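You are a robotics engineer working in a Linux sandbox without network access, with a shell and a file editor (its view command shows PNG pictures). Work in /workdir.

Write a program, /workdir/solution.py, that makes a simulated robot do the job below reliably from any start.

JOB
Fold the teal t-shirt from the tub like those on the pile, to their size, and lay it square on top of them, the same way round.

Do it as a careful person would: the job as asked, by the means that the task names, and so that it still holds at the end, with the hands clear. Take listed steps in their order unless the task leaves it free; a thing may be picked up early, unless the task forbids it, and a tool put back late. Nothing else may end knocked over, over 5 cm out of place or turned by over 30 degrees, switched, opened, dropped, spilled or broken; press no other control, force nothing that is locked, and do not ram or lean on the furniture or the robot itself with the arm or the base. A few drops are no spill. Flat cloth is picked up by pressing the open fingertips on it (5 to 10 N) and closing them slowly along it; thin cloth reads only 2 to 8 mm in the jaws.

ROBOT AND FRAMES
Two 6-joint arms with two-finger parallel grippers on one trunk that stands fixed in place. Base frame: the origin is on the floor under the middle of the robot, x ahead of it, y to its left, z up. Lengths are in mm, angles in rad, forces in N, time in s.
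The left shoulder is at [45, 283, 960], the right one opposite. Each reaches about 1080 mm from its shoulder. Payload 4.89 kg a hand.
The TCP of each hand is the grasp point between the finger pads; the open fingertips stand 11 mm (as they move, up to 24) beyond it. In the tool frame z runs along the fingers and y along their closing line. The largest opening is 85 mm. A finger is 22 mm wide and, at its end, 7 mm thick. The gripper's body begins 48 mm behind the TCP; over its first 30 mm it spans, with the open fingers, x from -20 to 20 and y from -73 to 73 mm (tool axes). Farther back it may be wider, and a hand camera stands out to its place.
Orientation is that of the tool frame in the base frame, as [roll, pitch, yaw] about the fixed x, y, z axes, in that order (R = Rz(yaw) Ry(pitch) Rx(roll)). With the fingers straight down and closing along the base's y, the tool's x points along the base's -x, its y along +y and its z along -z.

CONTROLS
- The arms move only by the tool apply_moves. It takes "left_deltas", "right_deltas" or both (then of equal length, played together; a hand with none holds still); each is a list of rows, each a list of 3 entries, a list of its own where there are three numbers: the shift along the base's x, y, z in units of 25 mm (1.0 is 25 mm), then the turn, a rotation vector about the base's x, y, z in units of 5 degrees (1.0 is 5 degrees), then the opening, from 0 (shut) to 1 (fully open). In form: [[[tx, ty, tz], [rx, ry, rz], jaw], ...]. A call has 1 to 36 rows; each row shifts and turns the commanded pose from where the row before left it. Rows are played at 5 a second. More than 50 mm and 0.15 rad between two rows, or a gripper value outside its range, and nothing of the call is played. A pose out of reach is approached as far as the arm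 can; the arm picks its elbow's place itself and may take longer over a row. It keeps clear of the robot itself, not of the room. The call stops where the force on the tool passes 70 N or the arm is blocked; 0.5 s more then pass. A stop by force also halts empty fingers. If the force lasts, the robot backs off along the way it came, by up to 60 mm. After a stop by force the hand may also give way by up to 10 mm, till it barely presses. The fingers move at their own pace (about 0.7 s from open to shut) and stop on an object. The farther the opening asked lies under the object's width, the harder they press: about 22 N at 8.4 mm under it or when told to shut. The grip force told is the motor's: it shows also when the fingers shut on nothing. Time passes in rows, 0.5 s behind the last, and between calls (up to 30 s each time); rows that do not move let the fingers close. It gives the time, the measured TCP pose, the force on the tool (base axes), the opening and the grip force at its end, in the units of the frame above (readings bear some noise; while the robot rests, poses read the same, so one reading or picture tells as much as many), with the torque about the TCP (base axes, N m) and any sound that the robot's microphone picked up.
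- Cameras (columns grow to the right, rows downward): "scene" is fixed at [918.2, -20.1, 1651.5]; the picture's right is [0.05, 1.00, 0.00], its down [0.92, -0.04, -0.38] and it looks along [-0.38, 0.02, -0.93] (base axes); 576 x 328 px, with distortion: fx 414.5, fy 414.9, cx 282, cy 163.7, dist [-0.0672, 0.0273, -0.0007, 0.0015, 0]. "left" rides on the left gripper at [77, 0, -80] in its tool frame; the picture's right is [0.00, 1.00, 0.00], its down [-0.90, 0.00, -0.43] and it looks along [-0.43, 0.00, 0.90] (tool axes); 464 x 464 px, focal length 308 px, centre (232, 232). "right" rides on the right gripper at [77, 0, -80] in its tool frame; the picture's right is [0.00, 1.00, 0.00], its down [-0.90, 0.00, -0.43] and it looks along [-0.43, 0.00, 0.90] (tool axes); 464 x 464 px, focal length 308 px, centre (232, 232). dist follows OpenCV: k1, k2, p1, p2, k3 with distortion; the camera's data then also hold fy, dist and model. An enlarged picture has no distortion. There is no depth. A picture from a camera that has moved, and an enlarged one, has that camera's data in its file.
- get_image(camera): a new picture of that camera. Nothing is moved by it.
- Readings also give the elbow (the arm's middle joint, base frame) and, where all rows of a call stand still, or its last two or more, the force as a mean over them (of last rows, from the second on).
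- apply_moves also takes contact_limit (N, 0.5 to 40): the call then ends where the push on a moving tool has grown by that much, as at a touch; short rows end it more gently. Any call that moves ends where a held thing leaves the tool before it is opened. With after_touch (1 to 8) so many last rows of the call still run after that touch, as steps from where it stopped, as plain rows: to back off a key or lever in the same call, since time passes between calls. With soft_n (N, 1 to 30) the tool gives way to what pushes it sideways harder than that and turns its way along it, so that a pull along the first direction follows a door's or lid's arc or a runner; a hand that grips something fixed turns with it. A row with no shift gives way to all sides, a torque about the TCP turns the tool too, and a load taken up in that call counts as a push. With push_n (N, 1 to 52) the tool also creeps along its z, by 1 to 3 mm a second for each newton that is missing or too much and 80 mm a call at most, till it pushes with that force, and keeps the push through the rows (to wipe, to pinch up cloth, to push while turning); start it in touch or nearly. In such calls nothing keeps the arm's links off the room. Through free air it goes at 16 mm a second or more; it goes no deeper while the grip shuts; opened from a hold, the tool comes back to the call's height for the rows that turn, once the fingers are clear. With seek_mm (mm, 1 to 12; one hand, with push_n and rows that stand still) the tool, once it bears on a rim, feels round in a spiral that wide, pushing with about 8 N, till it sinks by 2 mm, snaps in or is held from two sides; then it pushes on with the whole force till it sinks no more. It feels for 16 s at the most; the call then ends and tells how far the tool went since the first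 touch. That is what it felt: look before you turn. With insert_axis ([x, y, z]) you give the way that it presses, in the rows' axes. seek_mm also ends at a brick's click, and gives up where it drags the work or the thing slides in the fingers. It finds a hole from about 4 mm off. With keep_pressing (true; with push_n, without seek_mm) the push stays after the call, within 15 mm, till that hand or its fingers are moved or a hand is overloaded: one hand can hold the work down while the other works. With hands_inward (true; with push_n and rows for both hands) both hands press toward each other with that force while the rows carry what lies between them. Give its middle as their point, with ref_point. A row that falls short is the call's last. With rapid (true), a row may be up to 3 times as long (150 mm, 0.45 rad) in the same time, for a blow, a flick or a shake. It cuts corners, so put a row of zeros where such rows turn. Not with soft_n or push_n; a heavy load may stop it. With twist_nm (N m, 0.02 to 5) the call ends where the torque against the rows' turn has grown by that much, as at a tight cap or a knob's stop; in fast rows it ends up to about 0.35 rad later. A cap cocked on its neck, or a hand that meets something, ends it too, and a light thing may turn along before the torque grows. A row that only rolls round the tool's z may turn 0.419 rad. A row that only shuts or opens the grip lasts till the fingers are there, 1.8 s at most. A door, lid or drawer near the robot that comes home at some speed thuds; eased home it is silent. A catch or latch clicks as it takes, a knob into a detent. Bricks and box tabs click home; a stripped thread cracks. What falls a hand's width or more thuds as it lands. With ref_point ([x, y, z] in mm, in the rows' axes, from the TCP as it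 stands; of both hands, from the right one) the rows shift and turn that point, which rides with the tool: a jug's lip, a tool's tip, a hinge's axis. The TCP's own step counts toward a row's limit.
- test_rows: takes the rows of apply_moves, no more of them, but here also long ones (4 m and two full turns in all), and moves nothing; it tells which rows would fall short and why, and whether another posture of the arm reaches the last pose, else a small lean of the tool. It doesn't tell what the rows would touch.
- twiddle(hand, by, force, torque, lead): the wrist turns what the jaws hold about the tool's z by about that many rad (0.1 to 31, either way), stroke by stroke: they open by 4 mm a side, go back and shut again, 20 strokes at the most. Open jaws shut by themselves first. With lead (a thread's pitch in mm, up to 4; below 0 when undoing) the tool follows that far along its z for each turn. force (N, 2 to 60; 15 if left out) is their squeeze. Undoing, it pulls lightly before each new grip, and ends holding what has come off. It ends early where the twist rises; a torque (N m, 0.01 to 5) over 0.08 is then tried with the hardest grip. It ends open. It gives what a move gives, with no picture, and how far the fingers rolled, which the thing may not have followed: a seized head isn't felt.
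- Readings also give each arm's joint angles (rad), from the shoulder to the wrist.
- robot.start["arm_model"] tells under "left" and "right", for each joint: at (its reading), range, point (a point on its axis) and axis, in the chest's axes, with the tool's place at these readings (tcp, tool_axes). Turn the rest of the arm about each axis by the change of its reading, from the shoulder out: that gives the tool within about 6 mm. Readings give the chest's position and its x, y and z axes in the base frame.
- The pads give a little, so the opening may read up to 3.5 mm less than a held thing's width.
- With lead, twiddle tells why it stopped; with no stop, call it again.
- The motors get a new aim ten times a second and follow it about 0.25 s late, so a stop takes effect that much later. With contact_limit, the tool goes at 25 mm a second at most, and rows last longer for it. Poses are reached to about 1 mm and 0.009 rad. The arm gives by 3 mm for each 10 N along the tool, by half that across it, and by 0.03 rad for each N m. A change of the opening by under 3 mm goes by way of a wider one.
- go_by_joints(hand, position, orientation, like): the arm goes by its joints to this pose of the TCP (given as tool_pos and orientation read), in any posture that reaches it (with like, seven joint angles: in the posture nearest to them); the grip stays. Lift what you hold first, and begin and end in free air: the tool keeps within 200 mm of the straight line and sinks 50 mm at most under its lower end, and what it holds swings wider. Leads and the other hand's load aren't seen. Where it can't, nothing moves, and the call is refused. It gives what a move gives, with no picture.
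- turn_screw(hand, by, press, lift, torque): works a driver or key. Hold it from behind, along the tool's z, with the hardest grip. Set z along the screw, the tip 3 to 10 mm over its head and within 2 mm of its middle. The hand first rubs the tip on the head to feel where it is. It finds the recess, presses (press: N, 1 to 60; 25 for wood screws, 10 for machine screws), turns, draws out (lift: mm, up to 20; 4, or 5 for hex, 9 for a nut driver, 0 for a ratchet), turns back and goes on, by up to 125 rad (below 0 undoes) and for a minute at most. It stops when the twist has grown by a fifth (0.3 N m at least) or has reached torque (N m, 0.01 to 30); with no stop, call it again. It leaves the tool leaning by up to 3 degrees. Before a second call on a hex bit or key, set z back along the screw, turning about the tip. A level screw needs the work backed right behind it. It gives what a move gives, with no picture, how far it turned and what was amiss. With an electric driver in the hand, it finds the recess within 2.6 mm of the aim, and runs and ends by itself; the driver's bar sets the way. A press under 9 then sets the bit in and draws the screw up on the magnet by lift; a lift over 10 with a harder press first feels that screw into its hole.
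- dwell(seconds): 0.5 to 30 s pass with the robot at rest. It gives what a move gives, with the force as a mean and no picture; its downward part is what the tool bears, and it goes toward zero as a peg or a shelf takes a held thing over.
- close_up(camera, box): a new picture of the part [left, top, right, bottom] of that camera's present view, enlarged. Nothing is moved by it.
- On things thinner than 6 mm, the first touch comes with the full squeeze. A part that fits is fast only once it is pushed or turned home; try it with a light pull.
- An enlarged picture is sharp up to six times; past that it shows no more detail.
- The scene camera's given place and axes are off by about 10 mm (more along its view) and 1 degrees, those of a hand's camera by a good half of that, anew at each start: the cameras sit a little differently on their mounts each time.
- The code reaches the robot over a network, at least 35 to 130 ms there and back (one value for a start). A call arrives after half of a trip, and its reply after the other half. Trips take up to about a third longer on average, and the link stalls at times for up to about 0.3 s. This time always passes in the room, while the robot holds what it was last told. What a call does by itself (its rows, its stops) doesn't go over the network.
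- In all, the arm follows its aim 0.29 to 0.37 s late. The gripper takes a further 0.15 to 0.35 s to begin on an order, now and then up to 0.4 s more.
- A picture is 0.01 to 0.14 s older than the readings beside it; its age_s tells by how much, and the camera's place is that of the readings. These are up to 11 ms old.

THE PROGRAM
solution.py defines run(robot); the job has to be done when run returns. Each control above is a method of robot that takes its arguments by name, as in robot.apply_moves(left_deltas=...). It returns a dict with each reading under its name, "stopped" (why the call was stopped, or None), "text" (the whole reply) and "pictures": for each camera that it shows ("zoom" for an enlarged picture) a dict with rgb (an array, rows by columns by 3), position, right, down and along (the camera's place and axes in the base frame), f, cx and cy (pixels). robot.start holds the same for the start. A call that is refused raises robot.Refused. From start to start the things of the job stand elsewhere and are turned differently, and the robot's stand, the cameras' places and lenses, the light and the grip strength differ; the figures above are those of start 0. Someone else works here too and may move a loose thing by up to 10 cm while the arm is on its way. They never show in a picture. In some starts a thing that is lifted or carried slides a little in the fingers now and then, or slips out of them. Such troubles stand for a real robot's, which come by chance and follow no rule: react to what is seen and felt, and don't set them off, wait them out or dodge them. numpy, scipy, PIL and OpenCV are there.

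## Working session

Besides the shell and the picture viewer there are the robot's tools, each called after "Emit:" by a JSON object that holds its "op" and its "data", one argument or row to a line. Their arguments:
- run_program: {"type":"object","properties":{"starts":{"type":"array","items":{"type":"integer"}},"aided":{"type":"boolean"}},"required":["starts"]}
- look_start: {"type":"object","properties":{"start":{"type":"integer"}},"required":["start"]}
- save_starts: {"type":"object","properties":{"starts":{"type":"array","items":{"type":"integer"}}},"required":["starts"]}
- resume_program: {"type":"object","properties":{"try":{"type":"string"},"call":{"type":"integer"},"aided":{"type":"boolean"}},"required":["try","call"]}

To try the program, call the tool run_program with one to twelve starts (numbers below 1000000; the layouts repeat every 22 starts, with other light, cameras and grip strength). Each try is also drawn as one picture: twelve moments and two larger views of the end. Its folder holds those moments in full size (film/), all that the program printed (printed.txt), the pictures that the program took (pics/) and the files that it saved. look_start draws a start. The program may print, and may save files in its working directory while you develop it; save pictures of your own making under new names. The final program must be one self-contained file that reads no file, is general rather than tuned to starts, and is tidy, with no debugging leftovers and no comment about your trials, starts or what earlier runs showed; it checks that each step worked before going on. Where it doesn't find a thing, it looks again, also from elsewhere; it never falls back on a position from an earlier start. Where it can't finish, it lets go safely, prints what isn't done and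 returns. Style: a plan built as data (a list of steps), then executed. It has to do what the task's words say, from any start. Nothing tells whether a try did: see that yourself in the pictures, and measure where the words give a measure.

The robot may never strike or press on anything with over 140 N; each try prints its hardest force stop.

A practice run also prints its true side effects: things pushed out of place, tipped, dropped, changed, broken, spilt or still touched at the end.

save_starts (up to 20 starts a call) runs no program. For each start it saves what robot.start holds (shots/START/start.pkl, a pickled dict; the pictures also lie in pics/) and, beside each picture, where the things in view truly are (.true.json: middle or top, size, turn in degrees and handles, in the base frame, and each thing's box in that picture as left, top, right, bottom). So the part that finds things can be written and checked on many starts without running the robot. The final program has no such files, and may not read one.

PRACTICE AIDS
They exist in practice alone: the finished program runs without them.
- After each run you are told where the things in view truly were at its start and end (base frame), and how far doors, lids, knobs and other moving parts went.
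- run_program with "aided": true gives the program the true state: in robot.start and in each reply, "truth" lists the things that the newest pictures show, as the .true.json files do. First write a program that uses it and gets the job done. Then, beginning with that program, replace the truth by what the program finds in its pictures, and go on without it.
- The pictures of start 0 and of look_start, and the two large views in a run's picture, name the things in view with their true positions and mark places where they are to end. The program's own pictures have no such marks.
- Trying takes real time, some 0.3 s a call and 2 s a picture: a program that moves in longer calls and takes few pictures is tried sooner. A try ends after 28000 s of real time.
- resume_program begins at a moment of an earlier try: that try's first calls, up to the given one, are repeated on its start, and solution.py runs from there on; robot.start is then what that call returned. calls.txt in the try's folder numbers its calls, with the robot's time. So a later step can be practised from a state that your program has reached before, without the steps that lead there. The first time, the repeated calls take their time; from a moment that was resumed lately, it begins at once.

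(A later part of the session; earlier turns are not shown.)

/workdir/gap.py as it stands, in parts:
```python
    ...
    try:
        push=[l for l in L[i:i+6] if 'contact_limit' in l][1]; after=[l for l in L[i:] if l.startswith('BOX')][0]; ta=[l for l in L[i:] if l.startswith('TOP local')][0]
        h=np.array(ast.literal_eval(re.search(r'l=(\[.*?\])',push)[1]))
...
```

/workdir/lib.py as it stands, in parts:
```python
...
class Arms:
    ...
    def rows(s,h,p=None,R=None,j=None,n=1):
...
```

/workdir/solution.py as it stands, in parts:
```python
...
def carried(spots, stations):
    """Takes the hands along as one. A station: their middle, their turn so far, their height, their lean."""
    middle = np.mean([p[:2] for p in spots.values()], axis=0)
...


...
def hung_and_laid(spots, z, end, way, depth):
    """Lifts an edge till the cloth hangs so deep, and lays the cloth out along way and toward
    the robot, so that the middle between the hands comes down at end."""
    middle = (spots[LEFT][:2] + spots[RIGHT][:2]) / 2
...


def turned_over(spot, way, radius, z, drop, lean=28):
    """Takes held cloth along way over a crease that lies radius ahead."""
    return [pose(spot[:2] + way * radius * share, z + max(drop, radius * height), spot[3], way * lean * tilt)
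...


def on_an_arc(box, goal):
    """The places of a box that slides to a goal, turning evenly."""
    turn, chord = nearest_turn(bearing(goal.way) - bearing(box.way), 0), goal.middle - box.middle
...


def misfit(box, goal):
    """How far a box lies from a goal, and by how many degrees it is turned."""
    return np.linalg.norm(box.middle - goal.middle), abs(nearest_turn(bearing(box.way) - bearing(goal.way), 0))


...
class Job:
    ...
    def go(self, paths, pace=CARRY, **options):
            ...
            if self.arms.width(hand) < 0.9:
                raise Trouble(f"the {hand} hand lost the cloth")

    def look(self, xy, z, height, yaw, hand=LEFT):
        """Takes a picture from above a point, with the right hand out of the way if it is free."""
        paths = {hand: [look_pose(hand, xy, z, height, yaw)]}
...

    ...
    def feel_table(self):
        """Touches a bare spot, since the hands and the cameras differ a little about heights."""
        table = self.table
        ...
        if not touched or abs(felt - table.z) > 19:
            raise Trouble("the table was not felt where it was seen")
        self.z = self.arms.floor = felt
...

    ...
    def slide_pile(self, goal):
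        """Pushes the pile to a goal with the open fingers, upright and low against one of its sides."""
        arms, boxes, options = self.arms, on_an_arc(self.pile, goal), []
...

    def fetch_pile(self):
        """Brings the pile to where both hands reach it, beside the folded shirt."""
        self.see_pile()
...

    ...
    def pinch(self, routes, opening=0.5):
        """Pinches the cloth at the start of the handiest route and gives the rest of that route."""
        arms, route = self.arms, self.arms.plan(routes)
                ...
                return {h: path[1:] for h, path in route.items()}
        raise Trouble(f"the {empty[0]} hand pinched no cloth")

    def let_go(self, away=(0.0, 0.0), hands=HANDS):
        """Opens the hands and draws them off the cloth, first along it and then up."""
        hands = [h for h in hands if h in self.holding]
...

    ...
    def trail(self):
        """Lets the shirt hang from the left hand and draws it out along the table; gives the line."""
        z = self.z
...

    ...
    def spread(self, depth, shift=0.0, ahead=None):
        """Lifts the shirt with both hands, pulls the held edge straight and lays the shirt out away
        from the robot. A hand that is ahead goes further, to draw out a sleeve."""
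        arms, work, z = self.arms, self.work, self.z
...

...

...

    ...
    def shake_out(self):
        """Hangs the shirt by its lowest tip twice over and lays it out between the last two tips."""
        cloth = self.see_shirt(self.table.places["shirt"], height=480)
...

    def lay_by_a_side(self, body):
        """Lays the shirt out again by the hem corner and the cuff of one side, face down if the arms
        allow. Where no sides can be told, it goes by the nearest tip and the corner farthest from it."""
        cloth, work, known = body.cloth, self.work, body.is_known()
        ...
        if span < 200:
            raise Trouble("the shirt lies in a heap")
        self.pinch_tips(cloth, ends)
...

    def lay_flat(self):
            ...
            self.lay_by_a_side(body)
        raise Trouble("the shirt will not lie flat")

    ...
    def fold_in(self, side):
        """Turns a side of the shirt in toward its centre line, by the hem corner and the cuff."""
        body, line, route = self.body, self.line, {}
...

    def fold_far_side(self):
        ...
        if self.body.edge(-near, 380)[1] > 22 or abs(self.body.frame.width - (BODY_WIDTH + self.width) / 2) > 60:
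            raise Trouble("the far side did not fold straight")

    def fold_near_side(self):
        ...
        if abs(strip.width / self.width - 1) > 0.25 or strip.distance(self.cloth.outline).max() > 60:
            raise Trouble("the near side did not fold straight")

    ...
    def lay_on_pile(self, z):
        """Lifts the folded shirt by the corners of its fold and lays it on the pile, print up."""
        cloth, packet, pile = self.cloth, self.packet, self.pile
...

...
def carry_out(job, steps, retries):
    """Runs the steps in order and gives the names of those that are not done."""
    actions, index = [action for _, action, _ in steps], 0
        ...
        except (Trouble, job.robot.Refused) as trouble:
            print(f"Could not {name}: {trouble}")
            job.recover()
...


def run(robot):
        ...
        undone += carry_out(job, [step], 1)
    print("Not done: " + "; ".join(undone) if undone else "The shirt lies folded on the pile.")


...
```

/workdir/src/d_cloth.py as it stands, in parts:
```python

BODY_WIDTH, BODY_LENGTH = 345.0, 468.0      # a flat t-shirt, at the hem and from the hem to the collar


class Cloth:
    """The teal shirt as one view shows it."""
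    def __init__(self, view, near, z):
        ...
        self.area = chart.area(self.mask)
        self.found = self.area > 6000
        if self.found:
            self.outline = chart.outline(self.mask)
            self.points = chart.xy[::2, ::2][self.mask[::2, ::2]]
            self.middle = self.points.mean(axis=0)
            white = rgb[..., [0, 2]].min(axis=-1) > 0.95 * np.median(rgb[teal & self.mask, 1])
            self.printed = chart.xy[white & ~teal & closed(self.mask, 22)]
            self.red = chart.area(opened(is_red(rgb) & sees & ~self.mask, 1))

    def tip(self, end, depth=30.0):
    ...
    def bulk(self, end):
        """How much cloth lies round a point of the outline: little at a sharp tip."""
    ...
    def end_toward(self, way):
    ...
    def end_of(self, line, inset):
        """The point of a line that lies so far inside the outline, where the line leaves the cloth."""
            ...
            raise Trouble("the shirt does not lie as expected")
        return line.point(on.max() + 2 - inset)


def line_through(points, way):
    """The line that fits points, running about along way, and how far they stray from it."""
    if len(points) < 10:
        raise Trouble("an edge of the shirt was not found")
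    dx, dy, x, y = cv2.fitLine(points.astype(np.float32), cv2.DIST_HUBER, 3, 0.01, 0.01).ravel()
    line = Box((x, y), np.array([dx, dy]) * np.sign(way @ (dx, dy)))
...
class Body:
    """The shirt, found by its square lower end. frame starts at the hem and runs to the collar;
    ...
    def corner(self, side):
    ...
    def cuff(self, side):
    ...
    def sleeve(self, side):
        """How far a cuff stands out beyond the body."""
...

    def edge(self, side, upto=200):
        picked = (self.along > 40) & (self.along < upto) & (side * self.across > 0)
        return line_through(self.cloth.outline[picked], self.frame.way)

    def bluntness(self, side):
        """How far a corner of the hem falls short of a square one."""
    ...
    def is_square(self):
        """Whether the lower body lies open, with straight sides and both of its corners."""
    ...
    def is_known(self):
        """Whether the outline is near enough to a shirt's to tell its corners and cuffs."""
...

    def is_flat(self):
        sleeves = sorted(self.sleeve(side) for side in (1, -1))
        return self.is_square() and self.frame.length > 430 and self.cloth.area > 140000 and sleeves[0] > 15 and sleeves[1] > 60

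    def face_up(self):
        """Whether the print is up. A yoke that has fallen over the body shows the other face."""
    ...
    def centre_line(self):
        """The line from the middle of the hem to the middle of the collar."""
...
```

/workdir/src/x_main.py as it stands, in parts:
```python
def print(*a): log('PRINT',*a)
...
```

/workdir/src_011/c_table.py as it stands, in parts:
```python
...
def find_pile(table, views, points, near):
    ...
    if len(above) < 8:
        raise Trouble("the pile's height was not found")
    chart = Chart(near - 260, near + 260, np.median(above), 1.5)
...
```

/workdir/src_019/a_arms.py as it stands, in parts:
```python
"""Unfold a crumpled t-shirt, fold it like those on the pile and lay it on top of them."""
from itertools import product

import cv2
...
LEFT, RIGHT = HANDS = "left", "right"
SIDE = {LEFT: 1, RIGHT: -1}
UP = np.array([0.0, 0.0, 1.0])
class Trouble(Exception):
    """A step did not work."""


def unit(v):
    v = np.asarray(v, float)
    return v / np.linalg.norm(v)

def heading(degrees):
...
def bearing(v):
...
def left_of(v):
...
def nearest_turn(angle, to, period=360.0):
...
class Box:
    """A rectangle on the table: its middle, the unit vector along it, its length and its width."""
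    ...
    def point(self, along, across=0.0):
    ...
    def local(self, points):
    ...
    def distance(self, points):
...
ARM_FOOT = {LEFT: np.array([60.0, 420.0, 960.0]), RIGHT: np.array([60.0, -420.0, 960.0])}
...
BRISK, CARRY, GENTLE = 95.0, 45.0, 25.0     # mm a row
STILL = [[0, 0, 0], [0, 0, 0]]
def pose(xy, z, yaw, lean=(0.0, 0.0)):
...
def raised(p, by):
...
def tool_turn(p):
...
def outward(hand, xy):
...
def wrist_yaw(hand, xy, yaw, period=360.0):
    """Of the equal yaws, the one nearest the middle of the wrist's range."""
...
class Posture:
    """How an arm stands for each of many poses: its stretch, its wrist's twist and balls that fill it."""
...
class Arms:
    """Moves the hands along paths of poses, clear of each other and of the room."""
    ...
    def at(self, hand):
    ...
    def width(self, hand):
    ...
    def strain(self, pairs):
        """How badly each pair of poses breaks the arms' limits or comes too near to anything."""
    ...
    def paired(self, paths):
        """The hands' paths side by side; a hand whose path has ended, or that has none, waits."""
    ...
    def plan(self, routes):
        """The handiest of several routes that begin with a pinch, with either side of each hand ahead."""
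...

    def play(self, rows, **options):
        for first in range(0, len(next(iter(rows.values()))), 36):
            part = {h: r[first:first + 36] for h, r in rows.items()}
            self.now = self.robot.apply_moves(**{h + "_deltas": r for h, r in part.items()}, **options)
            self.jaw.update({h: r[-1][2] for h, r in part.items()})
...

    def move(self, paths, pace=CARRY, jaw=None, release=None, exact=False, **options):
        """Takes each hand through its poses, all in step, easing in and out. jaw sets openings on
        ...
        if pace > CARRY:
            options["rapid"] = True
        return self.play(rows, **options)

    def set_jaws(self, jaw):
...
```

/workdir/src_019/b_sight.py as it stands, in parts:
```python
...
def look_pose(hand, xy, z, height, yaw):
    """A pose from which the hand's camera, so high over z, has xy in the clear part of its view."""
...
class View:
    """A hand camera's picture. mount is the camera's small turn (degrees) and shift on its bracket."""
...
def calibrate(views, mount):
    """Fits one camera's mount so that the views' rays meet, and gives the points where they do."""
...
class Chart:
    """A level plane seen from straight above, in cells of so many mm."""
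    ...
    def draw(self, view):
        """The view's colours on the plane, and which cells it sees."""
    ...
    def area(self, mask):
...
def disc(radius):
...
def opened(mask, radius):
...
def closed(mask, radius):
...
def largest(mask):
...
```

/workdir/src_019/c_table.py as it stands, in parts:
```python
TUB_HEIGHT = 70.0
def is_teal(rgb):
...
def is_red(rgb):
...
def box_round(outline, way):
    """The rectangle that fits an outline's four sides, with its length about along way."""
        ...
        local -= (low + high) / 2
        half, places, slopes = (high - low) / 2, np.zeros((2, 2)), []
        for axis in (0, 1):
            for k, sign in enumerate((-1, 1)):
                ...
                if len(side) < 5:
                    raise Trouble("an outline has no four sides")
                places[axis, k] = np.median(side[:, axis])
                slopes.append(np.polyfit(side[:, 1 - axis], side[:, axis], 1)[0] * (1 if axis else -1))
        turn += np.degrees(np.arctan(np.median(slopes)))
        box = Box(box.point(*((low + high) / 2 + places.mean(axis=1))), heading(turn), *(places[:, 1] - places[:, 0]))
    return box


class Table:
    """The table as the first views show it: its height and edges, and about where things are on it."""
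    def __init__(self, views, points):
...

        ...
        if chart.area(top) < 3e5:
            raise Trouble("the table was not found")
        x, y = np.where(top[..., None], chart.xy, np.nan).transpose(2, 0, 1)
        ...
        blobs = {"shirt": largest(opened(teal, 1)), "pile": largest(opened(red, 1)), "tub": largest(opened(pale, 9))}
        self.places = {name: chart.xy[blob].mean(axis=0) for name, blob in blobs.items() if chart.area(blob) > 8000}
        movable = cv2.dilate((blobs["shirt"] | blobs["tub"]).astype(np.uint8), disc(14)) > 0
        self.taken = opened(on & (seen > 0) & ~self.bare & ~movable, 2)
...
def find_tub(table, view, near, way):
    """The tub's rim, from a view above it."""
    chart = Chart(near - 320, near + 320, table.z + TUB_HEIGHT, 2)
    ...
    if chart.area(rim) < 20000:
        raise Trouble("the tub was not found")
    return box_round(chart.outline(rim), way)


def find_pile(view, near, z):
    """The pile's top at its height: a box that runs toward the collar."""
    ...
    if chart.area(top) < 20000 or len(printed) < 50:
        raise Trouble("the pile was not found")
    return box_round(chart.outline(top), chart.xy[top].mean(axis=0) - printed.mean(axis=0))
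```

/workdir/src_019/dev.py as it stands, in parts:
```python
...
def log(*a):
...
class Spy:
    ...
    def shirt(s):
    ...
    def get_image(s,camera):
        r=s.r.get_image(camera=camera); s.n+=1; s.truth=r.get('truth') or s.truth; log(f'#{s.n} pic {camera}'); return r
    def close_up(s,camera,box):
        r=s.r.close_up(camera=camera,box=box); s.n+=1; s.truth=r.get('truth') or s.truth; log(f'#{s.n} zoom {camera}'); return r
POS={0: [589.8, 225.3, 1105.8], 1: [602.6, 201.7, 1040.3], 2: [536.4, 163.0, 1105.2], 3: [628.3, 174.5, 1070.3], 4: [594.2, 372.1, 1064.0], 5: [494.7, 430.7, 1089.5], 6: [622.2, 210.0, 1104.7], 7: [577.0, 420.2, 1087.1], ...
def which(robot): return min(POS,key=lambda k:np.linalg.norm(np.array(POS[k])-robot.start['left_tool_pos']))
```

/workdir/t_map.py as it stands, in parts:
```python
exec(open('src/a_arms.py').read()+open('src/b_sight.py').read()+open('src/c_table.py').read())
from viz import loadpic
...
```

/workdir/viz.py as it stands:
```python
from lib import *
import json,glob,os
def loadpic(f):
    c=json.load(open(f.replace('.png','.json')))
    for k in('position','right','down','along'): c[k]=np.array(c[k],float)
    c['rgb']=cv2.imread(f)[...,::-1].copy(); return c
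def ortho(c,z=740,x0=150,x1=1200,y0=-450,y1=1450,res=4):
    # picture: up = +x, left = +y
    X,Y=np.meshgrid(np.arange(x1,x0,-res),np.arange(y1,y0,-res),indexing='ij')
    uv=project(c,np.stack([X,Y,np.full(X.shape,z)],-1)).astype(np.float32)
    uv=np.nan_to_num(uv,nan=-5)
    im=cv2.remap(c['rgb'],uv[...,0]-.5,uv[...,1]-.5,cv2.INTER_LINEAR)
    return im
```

```bash
cd /workdir; cat zs.py; cat flat.py; ls runs | tail -30; ls keep; for k in 13 19 0; do echo == $k; grep -v '^#' runs/021_start$k/log.txt | cut -c1-260; done; nproc; free -g
```

```text
"""zoom pictures side by side: python3 zs.py RUN idx,idx,... starts"""
import sys,glob,cv2,numpy as np
from mont import mont
run=sys.argv[1]; idx=[int(i) for i in sys.argv[2].split(',')]; ims=[]; S=int(__import__('os').environ.get('S',320))
for k in sys.argv[3:]:
    F=sorted(glob.glob(f'runs/{run}_start{k}/pics/*zoom*.png'))
    for i in idx:
        if -len(F)<=i<len(F):
            im=cv2.resize(cv2.imread(F[i]),(S,S),interpolation=cv2.INTER_AREA); cv2.putText(im,f'{k}/{F[i].split("/")[-1][:3]}',(3,14),0,.5,(0,255,255),1)
        else: im=np.zeros((S,S,3),np.uint8)
        ims.append(im)
mont(ims,'pics/m.png',int(__import__('os').environ.get('C',len(idx))))
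"""the picture just before the first fold"""
import sys,glob,cv2,numpy as np
from sheet import top; from mont import mont
run=sys.argv[1]; ims=[]
for k in sys.argv[2:]:
    F=[f for f in sorted(glob.glob(f'runs/{run}_start{k}/pics/*.png')) if '000_' not in f]
    z=[i for i,f in enumerate(F) if 'zoom' in f]
    f=F[z[0]-2] if z else F[-1]; ims.append(top(f,1.7,335))
mont(ims,'pics/m.png',4)
018_start7
018_start8
019_start0
019_start1
019_start12
019_start13
019_start19
019_start20
019_start21
019_start3
019_start5
019_start7
019_start8
019_start9
020_start0
020_start19
020_start7
020_start9
021_start0
021_start1
021_start12
021_start13
021_start19
021_start20
021_start21
021_start3
021_start5
021_start7
021_start8
021_start9
020_start0
020_start19
020_start7
020_start9
== 13
START 13
VARIANT 90 2
STAGE look over the table t 0.0
BOX [582,839] way 14.2 228x203 out 7 extent [233. 213.]
STAGE feel the table t 25.5
STAGE slide the tub aside t 32.6
BOX [573,138] way 29.8 240x190 out 1 extent [242. 192.]
STAGE shake the shirt out t 47.9
STAGE lay the shirt flat t 121.1
BODY fill 0.90 [601,52] way 33.0 400x359 A 87 blunt [15, 65] stray [1, 35] slv [54, -112] print 70
STAGE side False False False
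BODY fill 1.01 [664,12] way 93.0 460x344 A 165 blunt [5, 12] stray [2, 2] slv [89, 114] print 1410
STAGE side True True True
BODY fill 1.00 [694,-56] way 96.0 449x335 A 158 blunt [6, 17] stray [1, 1] slv [102, 66] print 2
STAGE fold the far side in t 182.1
FLAT 15:-162/159 60:-169/159 120:-172/164 180:-176/166 240:-179/170 300:-199/243 360:-231/228 410:-163/144
BODY fill 0.85 [653,-75] way 95.4 469x259 A 124 blunt [8, 18] stray [1, 1] slv [100, -6] print 0
PROFILE -1 15:-86/168 60:-90/163 120:-94/165 180:-96/166 240:-95/168 300:-95/241 360:-94/226 410:-91/144
STAGE fold the near side in t 198.5
FLAT 15:-87/166 60:-92/162 120:-95/164 180:-97/165 240:-96/167 300:-96/240 360:-95/224 410:-92/143
BODY fill 0.63 [699,-82] way 95.4 480x185 A 85 blunt [16, 6] stray [2, 1] slv [3, -12] print 0
PROFILE 1 15:-99/76 60:-101/80 120:-101/82 180:-101/84 240:-98/85 300:-96/81 360:-96/88 410:-92/87
BOX [674,151] way 96.7 468x182 out 10 extent [485. 186.]
STAGE fold the shirt in half t 223.5
BOX [670,202] way 101.2 229x189 out 11 extent [242. 195.]
PACKET -100:-93/98 -70:-97/97 -35:-96/95 0:-96/95 35:-93/98 70:-90/92 100:-87/87
STAGE bring the pile within reach t 247.8
BOX [581,839] way 14.3 228x204 out 6 extent [233. 212.]
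PILE [581,839] way 14.3 228x204 [('red', [583.0, 839.0, 771.0], -73.0, [215.0, 244.0, 21.0]), ('yel', [592.0, 852.0, 750.0], -76.0, [215.0, 244.0, 21.0])]
BOX [497,454] way -25.3 226x203 out 5 extent [232. 210.]
PILE [497,454] way -25.3 226x203 [('red', [499.0, 454.0, 771.0], -113.0, [215.0, 244.0, 21.0]), ('yel', [506.0, 453.0, 750.0], -116.0, [215.0, 244.0, 21.0])]
STAGE lay the shirt on the pile t 278.4
BOX [670,201] way 101.2 230x189 out 11 extent [243. 195.]
PACKET -100:-95/98 -70:-96/97 -35:-97/95 0:-96/95 35:-92/98 70:-89/93 100:-86/87
BOX [498,452] way -25.5 242x195 out 11 extent [255. 212.]
TOP local [ 2. -1.] turn -0.3 red 0 print 1455 [('red', [499.0, 454.0, 771.0], -113.0, [215.0, 244.0, 21.0]), ('yel', [506.0, 453.0, 750.0], -116.0, [215.0, 244.0, 21.0])] {'name': 'teal t-shirt', 'centre': [491.0, 455.0, 798.0], 'corners': [[354.0, 419.0, 792
TOPPROFILE -100:-98/94 -70:-95/94 -35:-96/96 0:-99/99 35:-103/109 70:-101/101 100:-96/95
STAGE put the pile back t 302.5
BOX [565,864] way 15.7 244x195 out 10 extent [256. 210.]
TOP local [-9. 29.] turn 1.4 red 3840 print 1466 [('red', [568.0, 841.0, 771.0], -73.0, [215.0, 244.0, 21.0]), ('yel', [577.0, 847.0, 750.0], -75.0, [215.0, 244.0, 21.0])] {'name': 'teal t-shirt', 'centre': [558.0, 861.0, 797.0], 'corners': [[435.0, 923.0, 795
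TOPPROFILE -100:-98/96 -70:-95/95 -35:-97/97 0:-100/101 35:-103/107 70:-100/99 100:-96/92
PILE [565,864] way 15.7 226x203 [('red', [568.0, 841.0, 771.0], -73.0, [215.0, 244.0, 21.0]), ('yel', [577.0, 847.0, 750.0], -75.0, [215.0, 244.0, 21.0])]
STAGE put the tub back t 331.3
BOX [985,496] way 89.6 238x176 out 4 extent [244. 177.]
STAGE take the hands clear t 347.4
PRINT The shirt lies folded on the pile.
== 19
START 19
VARIANT 0 0
STAGE look over the table t 0.0
BOX [381,683] way -14.8 228x202 out 5 extent [234. 210.]
STAGE feel the table t 24.5
STAGE slide the tub aside t 31.7
BOX [374,-73] way -35.7 239x190 out 3 extent [242. 194.]
STAGE shake the shirt out t 47.5
STAGE lay the shirt flat t 121.9
BODY fill 0.80 [550,-170] way 57.0 475x309 A 85 blunt [52, 3] stray [6, 2] slv [7, -115] print 0
STAGE side False False False
BODY fill 1.00 [364,17] way -9.0 373x339 A 128 blunt [8, 15] stray [1, 1] slv [60, 63] print 0
STAGE side True True False
BODY fill 1.00 [596,-228] way 87.0 471x315 A 159 blunt [5, 22] stray [4, 3] slv [118, 40] print 0
STAGE fold the far side in t 178.6
FLAT 15:-158/148 60:-167/148 120:-164/147 180:-169/158 240:-172/165 300:-183/248 360:-206/242 410:-176/167
BODY fill 0.76 [551,-219] way 87.2 468x233 A 118 blunt [4, 23] stray [3, 3] slv [103, 22] print 0
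PROFILE -1 15:-64/150 60:-64/152 120:-75/151 180:-85/158 240:-90/161 300:-91/230 360:-94/248 410:-101/167
STAGE fold the near side in t 195.6
FLAT 15:-69/146 60:-69/148 120:-80/147 180:-89/154 240:-94/157 300:-95/226 360:-98/244 410:-106/162
BODY fill 0.56 [583,-223] way 87.2 470x175 A 81 blunt [10, 25] stray [4, 3] slv [-13, 30] print 0
PROFILE 1 15:-71/86 60:-69/84 120:-81/87 180:-91/90 240:-96/90 300:-99/87 360:-106/86 410:-116/81
BOX [597,8] way 83.2 449x183 out 15 extent [479. 198.]
STAGE fold the shirt in half t 227.0
BOX [618,78] way 83.4 217x203 out 11 extent [231. 212.]
PACKET -100:-97/106 -70:-101/105 -35:-102/105 0:-103/103 35:-103/99 70:-105/99 100:-85/94
STAGE bring the pile within reach t 250.1
BOX [381,684] way -14.8 227x203 out 5 extent [233. 210.]
PILE [381,684] way -14.8 227x203 [('red', [382.0, 684.0, 771.0], -104.0, [215.0, 244.0, 21.0]), ('yel', [391.0, 682.0, 750.0], -106.0, [215.0, 244.0, 21.0])]
BOX [426,392] way 14.2 227x203 out 5 extent [233. 210.]
PILE [426,392] way 14.2 227x203 [('red', [426.0, 392.0, 771.0], -74.0, [215.0, 244.0, 21.0]), ('yel', [437.0, 402.0, 750.0], -76.0, [215.0, 244.0, 21.0])]
STAGE lay the shirt on the pile t 277.3
BOX [618,77] way 83.2 217x203 out 12 extent [233. 213.]
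PACKET -100:-98/107 -70:-101/106 -35:-102/105 0:-103/102 35:-103/101 70:-105/99 100:-85/94
BOX [427,396] way 13.9 228x219 out 14 extent [240. 247.]
TOP local [2. 5.] turn -0.3 red 0 print 1472 [('red', [426.0, 392.0, 771.0], -74.0, [215.0, 244.0, 21.0])] {'name': 'teal t-shirt', 'centre': [423.0, 395.0, 798.0], 'corners': [[304.0, 457.0, 800.0], [348.0, 271.0, 799.0], [561.0, 349.0, 786.0], [508.0, 514.0,
TOPPROFILE -100:-113/92 -70:-110/95 -35:-108/106 0:-117/110 35:-123/124 70:-98/116 100:-89/109
STAGE put the pile back t 307.5
BOX [399,714] way -11.6 229x210 out 12 extent [240. 233.]
TOP local [10. 34.] turn 3.2 red 3140 print 1411 [('red', [393.0, 689.0, 771.0], -100.0, [215.0, 244.0, 21.0])] {'name': 'teal t-shirt', 'centre': [397.0, 717.0, 796.0], 'corners': [[279.0, 635.0, 799.0], [499.0, 612.0, 787.0], [521.0, 793.0, 792.0], [322.0, 8
TOPPROFILE -100:-102/97 -70:-101/99 -35:-106/103 0:-116/105 35:-112/110 70:-97/116 100:-88/110
PILE [399,714] way -11.6 227x203 [('red', [393.0, 689.0, 771.0], -100.0, [215.0, 244.0, 21.0])]
PRINT Could not put the pile back: the pile is not back in its place
STAGE put the pile back t 335.6
BOX [389,691] way -14.5 230x206 out 12 extent [241. 223.]
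TOP local [5. 3.] turn -0.3 red 2480 print 1413 [('red', [382.0, 670.0, 771.0], -103.0, [215.0, 244.0, 21.0])] {'name': 'teal t-shirt', 'centre': [388.0, 695.0, 796.0], 'corners': [[260.0, 628.0, 800.0], [484.0, 585.0, 787.0], [522.0, 752.0, 787.0], [319.0, 81
TOPPROFILE -100:-102/99 -70:-99/99 -35:-105/100 0:-113/104 35:-111/105 70:-94/108 100:-86/107
PILE [389,691] way -14.5 227x203 [('red', [382.0, 670.0, 771.0], -103.0, [215.0, 244.0, 21.0])]
STAGE put the tub back t 348.8
BOX [864,296] way -89.4 238x158 out 2 extent [239. 161.]
STAGE take the hands clear t 365.9
PRINT The shirt lies folded on the pile.
== 0
START 0
VARIANT 90 0
STAGE look over the table t 0.0
BOX [474,824] way 1.9 226x201 out 6 extent [231. 209.]
STAGE feel the table t 24.3
STAGE slide the tub aside t 31.7
BOX [478,142] way 23.8 239x189 out 1 extent [241. 191.]
STAGE shake the shirt out t 47.5
STAGE lay the shirt flat t 122.5
BODY fill 0.82 [554,466] way -87.0 532x321 A 121 blunt [5, 104] stray [3, 12] slv [-54, 54] print 1423
STAGE side False False True
BODY fill 1.01 [350,222] way -3.0 375x349 A 138 blunt [9, 3] stray [0, 1] slv [92, 91] print 0
STAGE side True True False
BODY fill 0.97 [577,-29] way 87.0 462x327 A 160 blunt [25, 8] stray [1, 2] slv [117, 82] print 0
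STAGE fold the far side in t 179.2
FLAT 15:-156/150 60:-160/152 120:-159/163 180:-163/171 240:-165/227 300:-225/275 360:-252/220 410:-150/144
BODY fill 0.75 [544,-33] way 89.7 456x244 A 116 blunt [28, 35] stray [1, 3] slv [105, 6] print 0
PROFILE -1 15:-62/150 60:-72/152 120:-81/163 180:-81/169 240:-81/177 300:-81/259 360:-84/222 410:-86/144
STAGE fold the near side in t 195.7
FLAT 15:-63/149 60:-73/151 120:-83/161 180:-83/167 240:-82/176 300:-82/258 360:-86/220 410:-88/142
BODY fill 0.48 [596,-49] way 89.7 472x156 A 71 blunt [45, 18] stray [3, 2] slv [2, 3] print 0
PROFILE 1 15:-79/47 60:-83/61 120:-89/65 180:-89/69 240:-88/72 300:-88/70 360:-90/68 410:-92/66
BOX [596,184] way 90.2 458x156 out 12 extent [480. 165.]
STAGE fold the shirt in half t 216.2
BOX [588,207] way 92.8 224x168 out 12 extent [237. 176.]
PACKET -100:-83/89 -70:-85/88 -35:-87/86 0:-84/86 35:-80/81 70:-82/77 100:-79/75
STAGE bring the pile within reach t 236.4
BOX [473,825] way 2.0 228x202 out 5 extent [232. 209.]
PILE [473,825] way 2.0 228x202 [('red', [474.0, 824.0, 771.0], -86.0, [215.0, 244.0, 21.0]), ('yel', [485.0, 831.0, 750.0], -89.0, [215.0, 244.0, 21.0])]
BOX [432,469] way -15.9 226x201 out 5 extent [232. 209.]
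PILE [432,469] way -15.9 226x201 [('red', [433.0, 468.0, 771.0], -104.0, [215.0, 244.0, 21.0]), ('yel', [441.0, 462.0, 750.0], -107.0, [215.0, 244.0, 21.0])]
STAGE lay the shirt on the pile t 266.0
BOX [588,207] way 92.6 224x168 out 12 extent [237. 176.]
PACKET -100:-84/89 -70:-85/87 -35:-87/86 0:-84/84 35:-80/81 70:-81/77 100:-78/76
BOX [431,463] way -23.4 234x183 out 16 extent [252. 210.]
TOP local [ 1. -5.] turn -7.6 red 1736 print 1496 [('red', [433.0, 468.0, 771.0], -104.0, [215.0, 244.0, 21.0]), ('yel', [441.0, 462.0, 750.0], -107.0, [215.0, 244.0, 21.0])] {'name': 'teal t-shirt', 'centre': [425.0, 466.0, 798.0], 'corners': [[298.0, 422.0, 
TOPPROFILE -100:-97/73 -70:-91/75 -35:-95/81 0:-102/94 35:-101/103 70:-74/96 100:-70/92
BOX [428,459] way -22.5 234x208 out 21 extent [253. 236.]
TOP local [ -1. -10.] turn -6.6 red 480 print 1451 [('red', [432.0, 468.0, 771.0], -104.0, [215.0, 244.0, 21.0]), ('yel', [441.0, 462.0, 750.0], -107.0, [215.0, 244.0, 21.0])] {'name': 'teal t-shirt', 'centre': [425.0, 455.0, 793.0], 'corners': [[290.0, 418.0,
TOPPROFILE -100:-95/77 -70:-100/84 -35:-102/94 0:-106/107 35:-111/117 70:-107/125 100:-101/103
STAGE put the pile back t 317.2
BOX [466,834] way 0.2 234x216 out 14 extent [252. 238.]
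TOP local [-7. 10.] turn -1.7 red 676 print 1326 [('red', [466.0, 830.0, 771.0], -85.0, [215.0, 244.0, 21.0]), ('yel', [481.0, 832.0, 750.0], -86.0, [215.0, 244.0, 21.0])] {'name': 'teal t-shirt', 'centre': [465.0, 835.0, 793.0], 'corners': [[363.0, 922.0, 793
TOPPROFILE -100:-83/91 -70:-90/96 -35:-100/102 0:-112/110 35:-114/114 70:-110/118 100:-106/104
PILE [466,834] way 0.2 226x201 [('red', [466.0, 830.0, 771.0], -85.0, [215.0, 244.0, 21.0]), ('yel', [481.0, 832.0, 750.0], -86.0, [215.0, 244.0, 21.0])]
STAGE put the tub back t 344.0
BOX [903,497] way 90.1 238x170 out 2 extent [238. 172.]
STAGE take the hands clear t 360.3
PRINT The shirt lies folded on the pile.
2
               total        used        free      shared  buff/cache   available
Mem:               3           0           3           0           0           3
Swap:              0           0           0
```

```bash
cd /workdir; python3 zs.py 021 0,1,2,4,-1 13 19 3 1; ls runs/021_start13 runs/021_start13/film; python3 - <<'E'
import json
for t in json.load(open('shots/0/pics/000_scene.true.json'))['things']: print(t)
E
```

```text
runs/021_start13:
calls.txt
film
film.png
log.txt
pics
printed.txt
solution.py

runs/021_start13/film:
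00_0s.png
01_20s.png
02_37s.png
03_66s.png
04_87s.png
05_110s.png
06_144s.png
07_177s.png
08_215s.png
09_257s.png
10_309s.png
11_349s.png
{'name': 'teal t-shirt', 'centre': [806.0, 35.0, 777.0], 'corners': [[716.0, 11.0, 747.0], [766.0, -80.0, 758.0], [909.0, 88.0, 746.0], [857.0, 141.0, 755.0]], 'top_z': 869.0, 'own_corners': [[820.0, -47.0, 742.0], [780.0, 31.0, 741.0], [896.0, 85.0, 741.0], [750.0, -40.0, 742.0]], 'lies_open': 0.16, 'neck': [847.0, 134.0, 742.0], 'box': [244, 239, 353, 331]}
{'name': 'washing tub', 'centre': [479.0, 142.0, 775.0], 'size': [240.0, 190.0, 70.0], 'yaw': 24.0, 'tilt': 0, 'foot_top_z': [740.0, 810.0], 'box': [278, 76, 395, 196]}
```

View /workdir/pics/m.png

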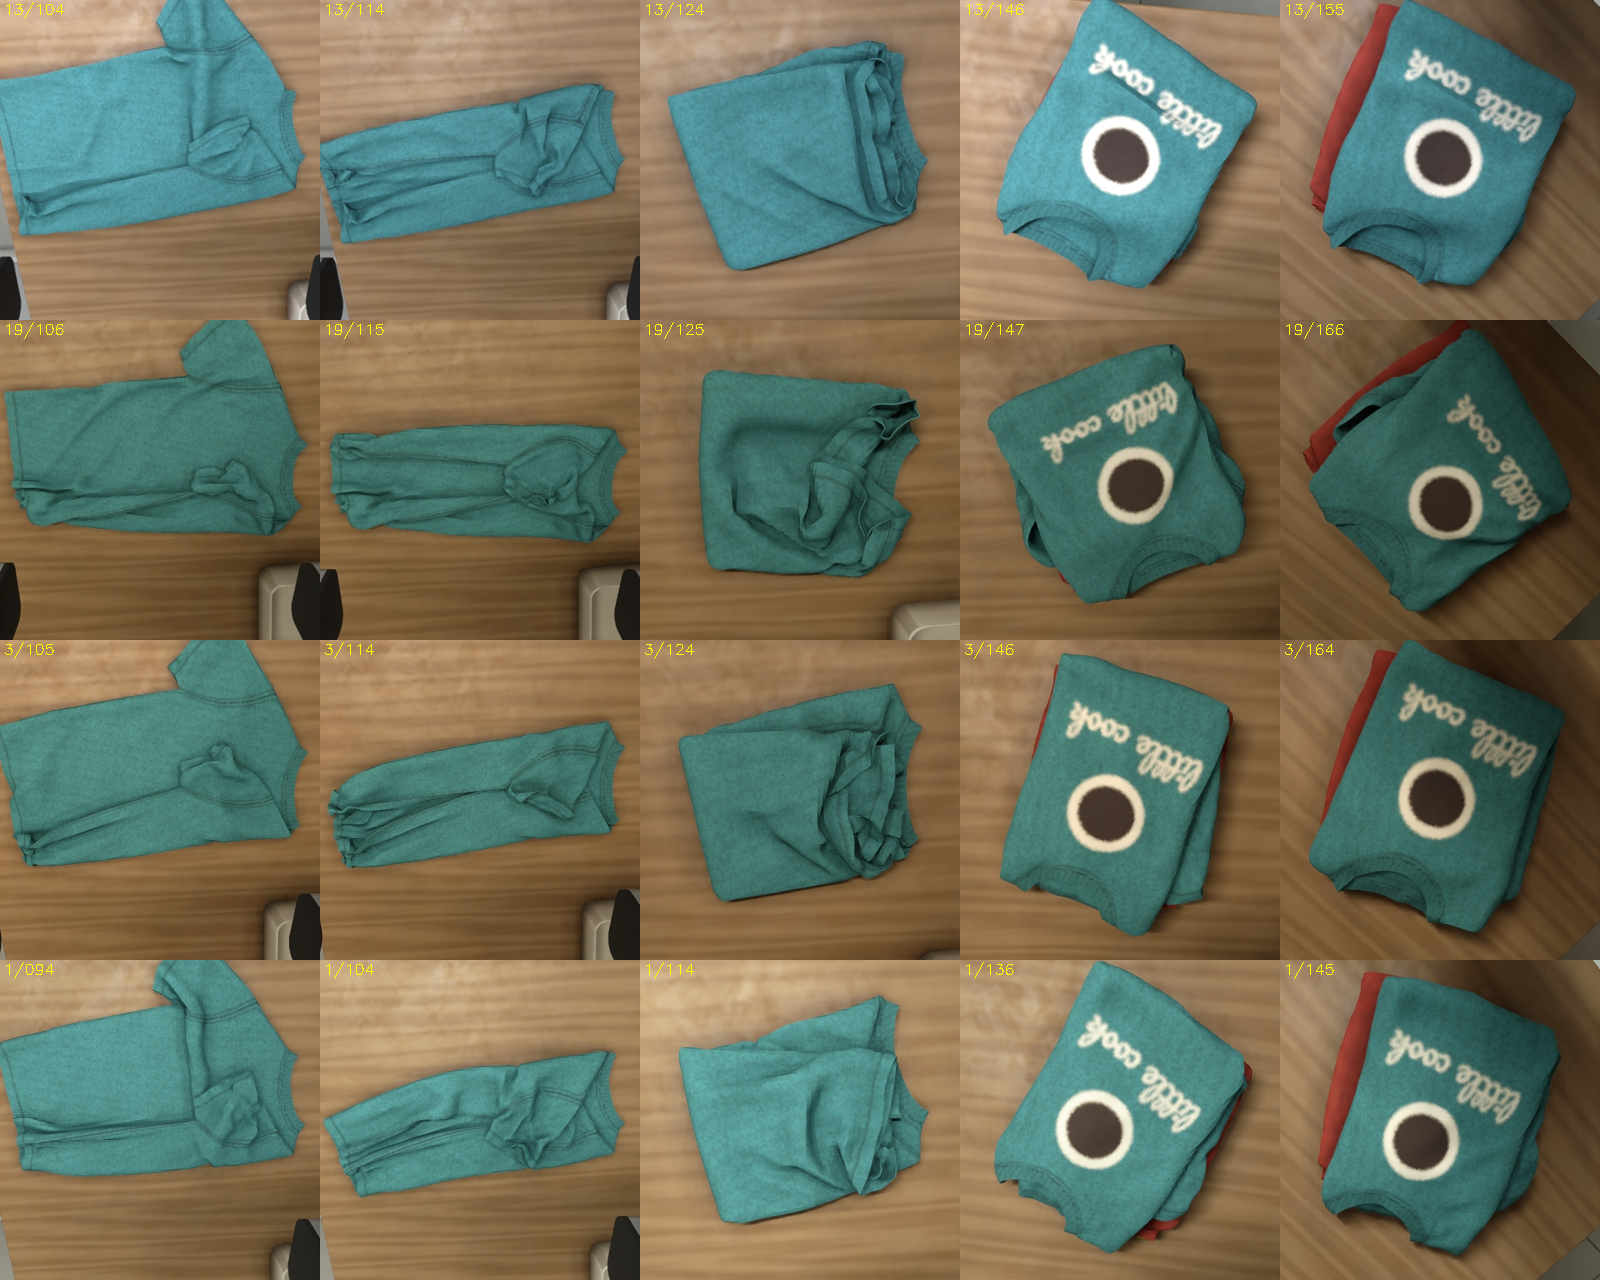

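View /workdir/start0/pics/000_scene.png

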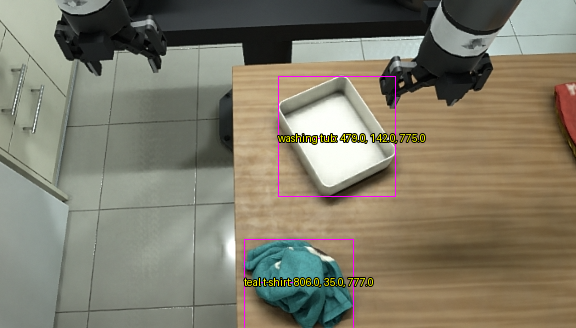

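```bash
cd /workdir; cp -r src src_021; python3 - <<'E'
import re
def sub(path, old, new):
    s=open(path).read(); assert s.count(old)==1,(path,old,s.count(old)); open(path,'w').write(s.replace(old,new))
A='src/a_arms.py'
sub(A,'from itertools import product\n','from contextlib import suppress\nfrom itertools import product\n')
sub(A,'''    """A step did not work."""
''','''    """A step did not work."""


class Unseen(Trouble):
    """A picture does not show what was looked for."""
''')
sub(A,'''    def play(self, rows, **options):
        for first in range(0, len(next(iter(rows.values()))), 36):
            part = {h: r[first:first + 36] for h, r in rows.items()}
''','''    def play(self, rows, per_call=36, **options):
        for first in range(0, len(next(iter(rows.values()))), per_call):
            part = {h: r[first:first + per_call] for h, r in rows.items()}
''')
sub(A,'''            options["rapid"] = True
        return self.play(rows, **options)
''','''            options["rapid"] = True
        return self.play(rows, int(170 // pace) if "contact_limit" in options else 36, **options)
''')
s=open(A).read().rstrip('\n')+'''

    def rest(self):
        self.now = self.robot.dwell(seconds=0.5)
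'''
open(A,'w').write(s)

C='src/c_table.py'
sub(C,'''        half, places, slopes = (high - low) / 2, np.zeros((2, 2)), []
''','''        half, places, slopes, weights = (high - low) / 2, np.zeros((2, 2)), [], []
''')
sub(C,'''                    raise Trouble("an outline has no four sides")
                places[axis, k] = np.median(side[:, axis])
                slopes.append(np.polyfit(side[:, 1 - axis], side[:, axis], 1)[0] * (1 if axis else -1))
        turn += np.degrees(np.arctan(np.median(slopes)))
''','''                    raise Unseen("an outline has no four sides")
                run, rise = side[:, 1 - axis], side[:, axis]
                fit = np.polyfit(run, rise, 1)
                places[axis, k] = np.median(rise)
                slopes.append(fit[0] * (1 if axis else -1))
                weights.append(np.ptp(run) ** 3 / (np.var(rise - np.polyval(fit, run)) + 4))
        turn += np.degrees(np.arctan(np.average(slopes, weights=weights)))
''')
sub(C,'''        self.places = {name: chart.xy[blob].mean(axis=0) for name, blob in blobs.items() if chart.area(blob) > 8000}
''','''        for name, blob in blobs.items():
            if chart.area(blob) < 8000:
                raise Unseen(f"the {name} was not found")
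        self.places = {name: chart.xy[blob].mean(axis=0) for name, blob in blobs.items()}
''')
sub(C,'raise Trouble("the table was not found")','raise Unseen("the table was not found")')
sub(C,'raise Trouble("the tub was not found")','raise Unseen("the tub was not found")')
sub(C,'raise Trouble("the pile was not found")','raise Unseen("the pile was not found")')
sub(C,'''    """The tub's rim, from a view above it."""''','''    """The tub's rim, from a view above it, with its length as nearly along way as may be."""''')
sub(C,'''    return box_round(chart.outline(rim), way)
''','''    tub = box_round(chart.outline(rim), way)
    if tub.width > tub.length:
        tub = Box(tub.middle, heading(nearest_turn(bearing(tub.way) + 90, bearing(way), 180)), tub.width, tub.length)
    return tub


def teal_round(view, xy, z, reach):
    rgb, sees = Chart(xy - reach, xy + reach, z, 5).draw(view)
    return (is_teal(rgb) & sees).sum() > 3
''')

D='src/d_cloth.py'
sub(D,'''        self.found = self.area > 6000
        if self.found:
            self.outline = chart.outline(self.mask)
            self.points = chart.xy[::2, ::2][self.mask[::2, ::2]]
            self.middle = self.points.mean(axis=0)
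            white = rgb[..., [0, 2]].min(axis=-1) > 0.95 * np.median(rgb[teal & self.mask, 1])
            self.printed = chart.xy[white & ~teal & closed(self.mask, 22)]
            self.red = chart.area(opened(is_red(rgb) & sees & ~self.mask, 1))
''','''        if self.area < 6000:
            raise Unseen("the shirt was not found")
        self.outline = chart.outline(self.mask)
        self.points = chart.xy[::2, ::2][self.mask[::2, ::2]]
        self.middle = self.points.mean(axis=0)
        white = rgb[..., [0, 2]].min(axis=-1) > 0.95 * np.median(rgb[teal & self.mask, 1])
        self.printed = chart.xy[white & ~teal & closed(self.mask, 22)]
        self.red = is_red(rgb) & sees
''')
sub(D,'''        return line.point(on.max() + 2 - inset)
''','''        return line.point(on.max() + 2 - inset)

    def pile_under(self, top, pile):
        """Where a pile of known size lies under this cloth, whose box is top, by what shows of it."""
        whole = box_round(self.chart.outline(largest(closed(self.mask | self.red, 2))), top.way)
        spare = np.array([whole.length - pile.length, whole.width - pile.width]).clip(0) / 2
        return Box(whole.point(*(spare * (top.local(whole.middle) / 2).clip(-1, 1))), whole.way, pile.length, pile.width)
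''')
sub(D,'''    def edge(self, side, upto=200):
        picked = (self.along > 40) & (self.along < upto) & (side * self.across > 0)
''','''    def edge(self, side, stretch=WAIST):
        picked = (self.along > stretch[0]) & (self.along < stretch[1]) & (side * self.across > 0)
''')
sub(D,'''      # a flat t-shirt, at the hem and from the hem to the collar
''','''      # a flat t-shirt, at the hem and from the hem to the collar
WAIST, CHEST = (40, 200), (200, 410)        # stretches of its sides, from the hem
''')
sub(D,'''    def is_flat(self):
        sleeves = sorted(self.sleeve(side) for side in (1, -1))
        return self.is_square() and self.frame.length > 430 and self.cloth.area > 140000 and sleeves[0] > 15 and sleeves[1] > 60
''','''    def is_flat(self, bluntest):
        sleeves = sorted(self.sleeve(side) for side in (1, -1))
        return (self.is_square() and self.frame.length > 430 and self.cloth.area > 140000
                and sleeves[0] > 15 and sleeves[1] > 60 and max(self.bluntness(1), self.bluntness(-1)) < bluntest)
''')
E
cat > src/e_job.py <<'E'


# ---------------------------------------------------------------- routes

def carried(spots, stations):
    """Takes the hands along as one. A station: their middle, their turn so far, their height, their lean."""
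    middle = np.mean([p[:2] for p in spots.values()], axis=0)
    return {h: [pose(Box(xy, heading(turn)).point(*(p[:2] - middle)), z, p[3] + turn, lean) for xy, turn, z, lean in stations]
            for h, p in spots.items()}


def joined(*routes):
    return {h: [p for route in routes for p in np.atleast_2d(route[h])] for h in routes[0]}


def hung_and_laid(spots, z, end, way, depth):
    """Lifts an edge till the cloth hangs so deep, and lays the cloth out along way and toward
    the robot, so that the middle between the hands comes down at end."""
    middle = (spots[LEFT][:2] + spots[RIGHT][:2]) / 2
    turn = nearest_turn(bearing(way) - 90 - bearing(spots[LEFT] - spots[RIGHT]), 0)
    start = end - (depth + 20) * way
    return carried(spots, [(middle, 0, z + 0.7 * depth, (0, 0)), ((middle + start) / 2, turn / 2, z + depth + 35, (0, 0)),
                           (start, turn, z + depth + 25, (0, 0)), (end - (depth / 2 + 25) * way, turn, z + depth / 2 + 10, -15 * way),
                           (end - 35 * way, turn, z + 40, -28 * way), (end, turn, z + 17, -30 * way)])


def turned_over(spot, way, radius, z, drop, lean=28):
    """Takes held cloth along way over a crease that lies radius ahead."""
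    return [pose(spot[:2] + way * radius * share, z + max(drop, radius * height), spot[3], way * lean * tilt)
            for share, height, tilt in ((0.4, 0.62, 0.35), (1, 0.82, 0), (1.55, 0.62, -0.55), (2, 0, -1))]


def on_an_arc(box, goal):
    """The places of a box that slides to a goal, turning evenly."""
    turn, chord = nearest_turn(bearing(goal.way) - bearing(box.way), 0), goal.middle - box.middle
    return [Box(box.middle + t * chord - np.radians(turn) * t * (1 - t) / 2 * left_of(chord),
                heading(bearing(box.way) + t * turn), box.length, box.width) for t in np.linspace(0, 1, 7)]


def misfit(box, goal, period=360.0):
    """How far a box lies from a goal, and by how many degrees it is turned."""
    return np.array([np.linalg.norm(box.middle - goal.middle),
                     abs(nearest_turn(bearing(box.way) - bearing(goal.way), 0, period))])


# ---------------------------------------------------------------- the job

SURVEY = [((620, 0), -90), ((620, 650), -90), ((560, 400), 0), ((620, 300), 90), ((620, 1000), 90)]
SURVEY_LEVEL, SURVEY_HEIGHT = 750.0, 650.0
SEARCH = np.array([(270, 250), (520, 250), (270, 620), (520, 620), (270, 980)])     # from the table's near right corner
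WORK_BEARING = -5.0         # the shirt is laid along this line, which both arms can follow
NEAR, FAR = 1, -1           # the sides of a shirt whose collar points left
OPEN_TIPS = 13.0            # how far the open fingertips stand behind the shut ones
CUFF_TAKE_UP = 29.0         # how far the pinch and the bend of a fold draw its crease inward
HEM_TAKE_UP = 8.0           # less is allowed at the hem, so that it ends narrower and stays hidden
FOLD_INSET = 22.0           # the folded shirt is taken so far from its fold
CREEP = 0.06                # on a sliding pile the top shirt creeps ahead by this share of the way
IN_PLACE = (35.0, 15.0)     # mm and degrees by which a thing that is put back may be off
SQUARE = (20.0, 9.0)        # the same for the shirt on the pile


class Job:
    def __init__(self, robot):
        self.robot, self.arms = robot, Arms(robot)
        self.mounts = {LEFT: np.zeros(6), RIGHT: np.zeros(6)}
        self.z = SURVEY_LEVEL
        self.standby = {LEFT: pose((450, 420), 1100, 0), RIGHT: pose((430, min(self.arms.at(RIGHT)[1], -330)), 1100, 0)}
        self.holding = set()
        self.tub_home = self.pile_home = None
        self.pile_away = self.stacked = False
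        self.surveys, self.leeway = 0, 1.0

    def go(self, paths, pace=CARRY, **options):
        stopped = self.arms.move(paths, pace, **options)
        if stopped and "contact_limit" not in options:
            raise Trouble(stopped)
        for hand in self.holding:
            if self.arms.width(hand) < 0.9:
                raise Trouble(f"the {hand} hand lost the cloth")
        return stopped

    def demand(self, complaint, *faults):
        """Each fault is a share of what is allowed. A little more is allowed after each new start."""
        if max(faults) > self.leeway:
            self.leeway += 0.4
            raise Trouble(complaint)

    # ------------------------------------------------------------ looking

    def look(self, xy, z, height, yaw=None, hand=LEFT):
        """Takes a picture from above a point, with the right hand out of the way if it is free."""
        paths = {hand: [look_pose(hand, xy, z, height, bearing(outward(hand, xy)) if yaw is None else yaw)]}
        if hand == LEFT:
            paths[RIGHT] = [self.standby[RIGHT]]
        self.go(paths, BRISK, jaw={hand: 1.0})
        self.view = View(self.robot.get_image(camera=hand)["pictures"][hand], self.mounts[hand])
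        return self.view

    def seek(self, near, find, off_centre):
        """Looks for a thing where it should be and then all over the table. Found far off the
        middle of the view, it is looked at once more from right above."""
        for place in [near, *(self.table.low + SEARCH)]:
            try:
                found = find(place)
                return find(found.middle) if np.linalg.norm(found.middle - place) > off_centre else found
            except Unseen as unseen:
                complaint = str(unseen)
        raise Trouble(complaint)

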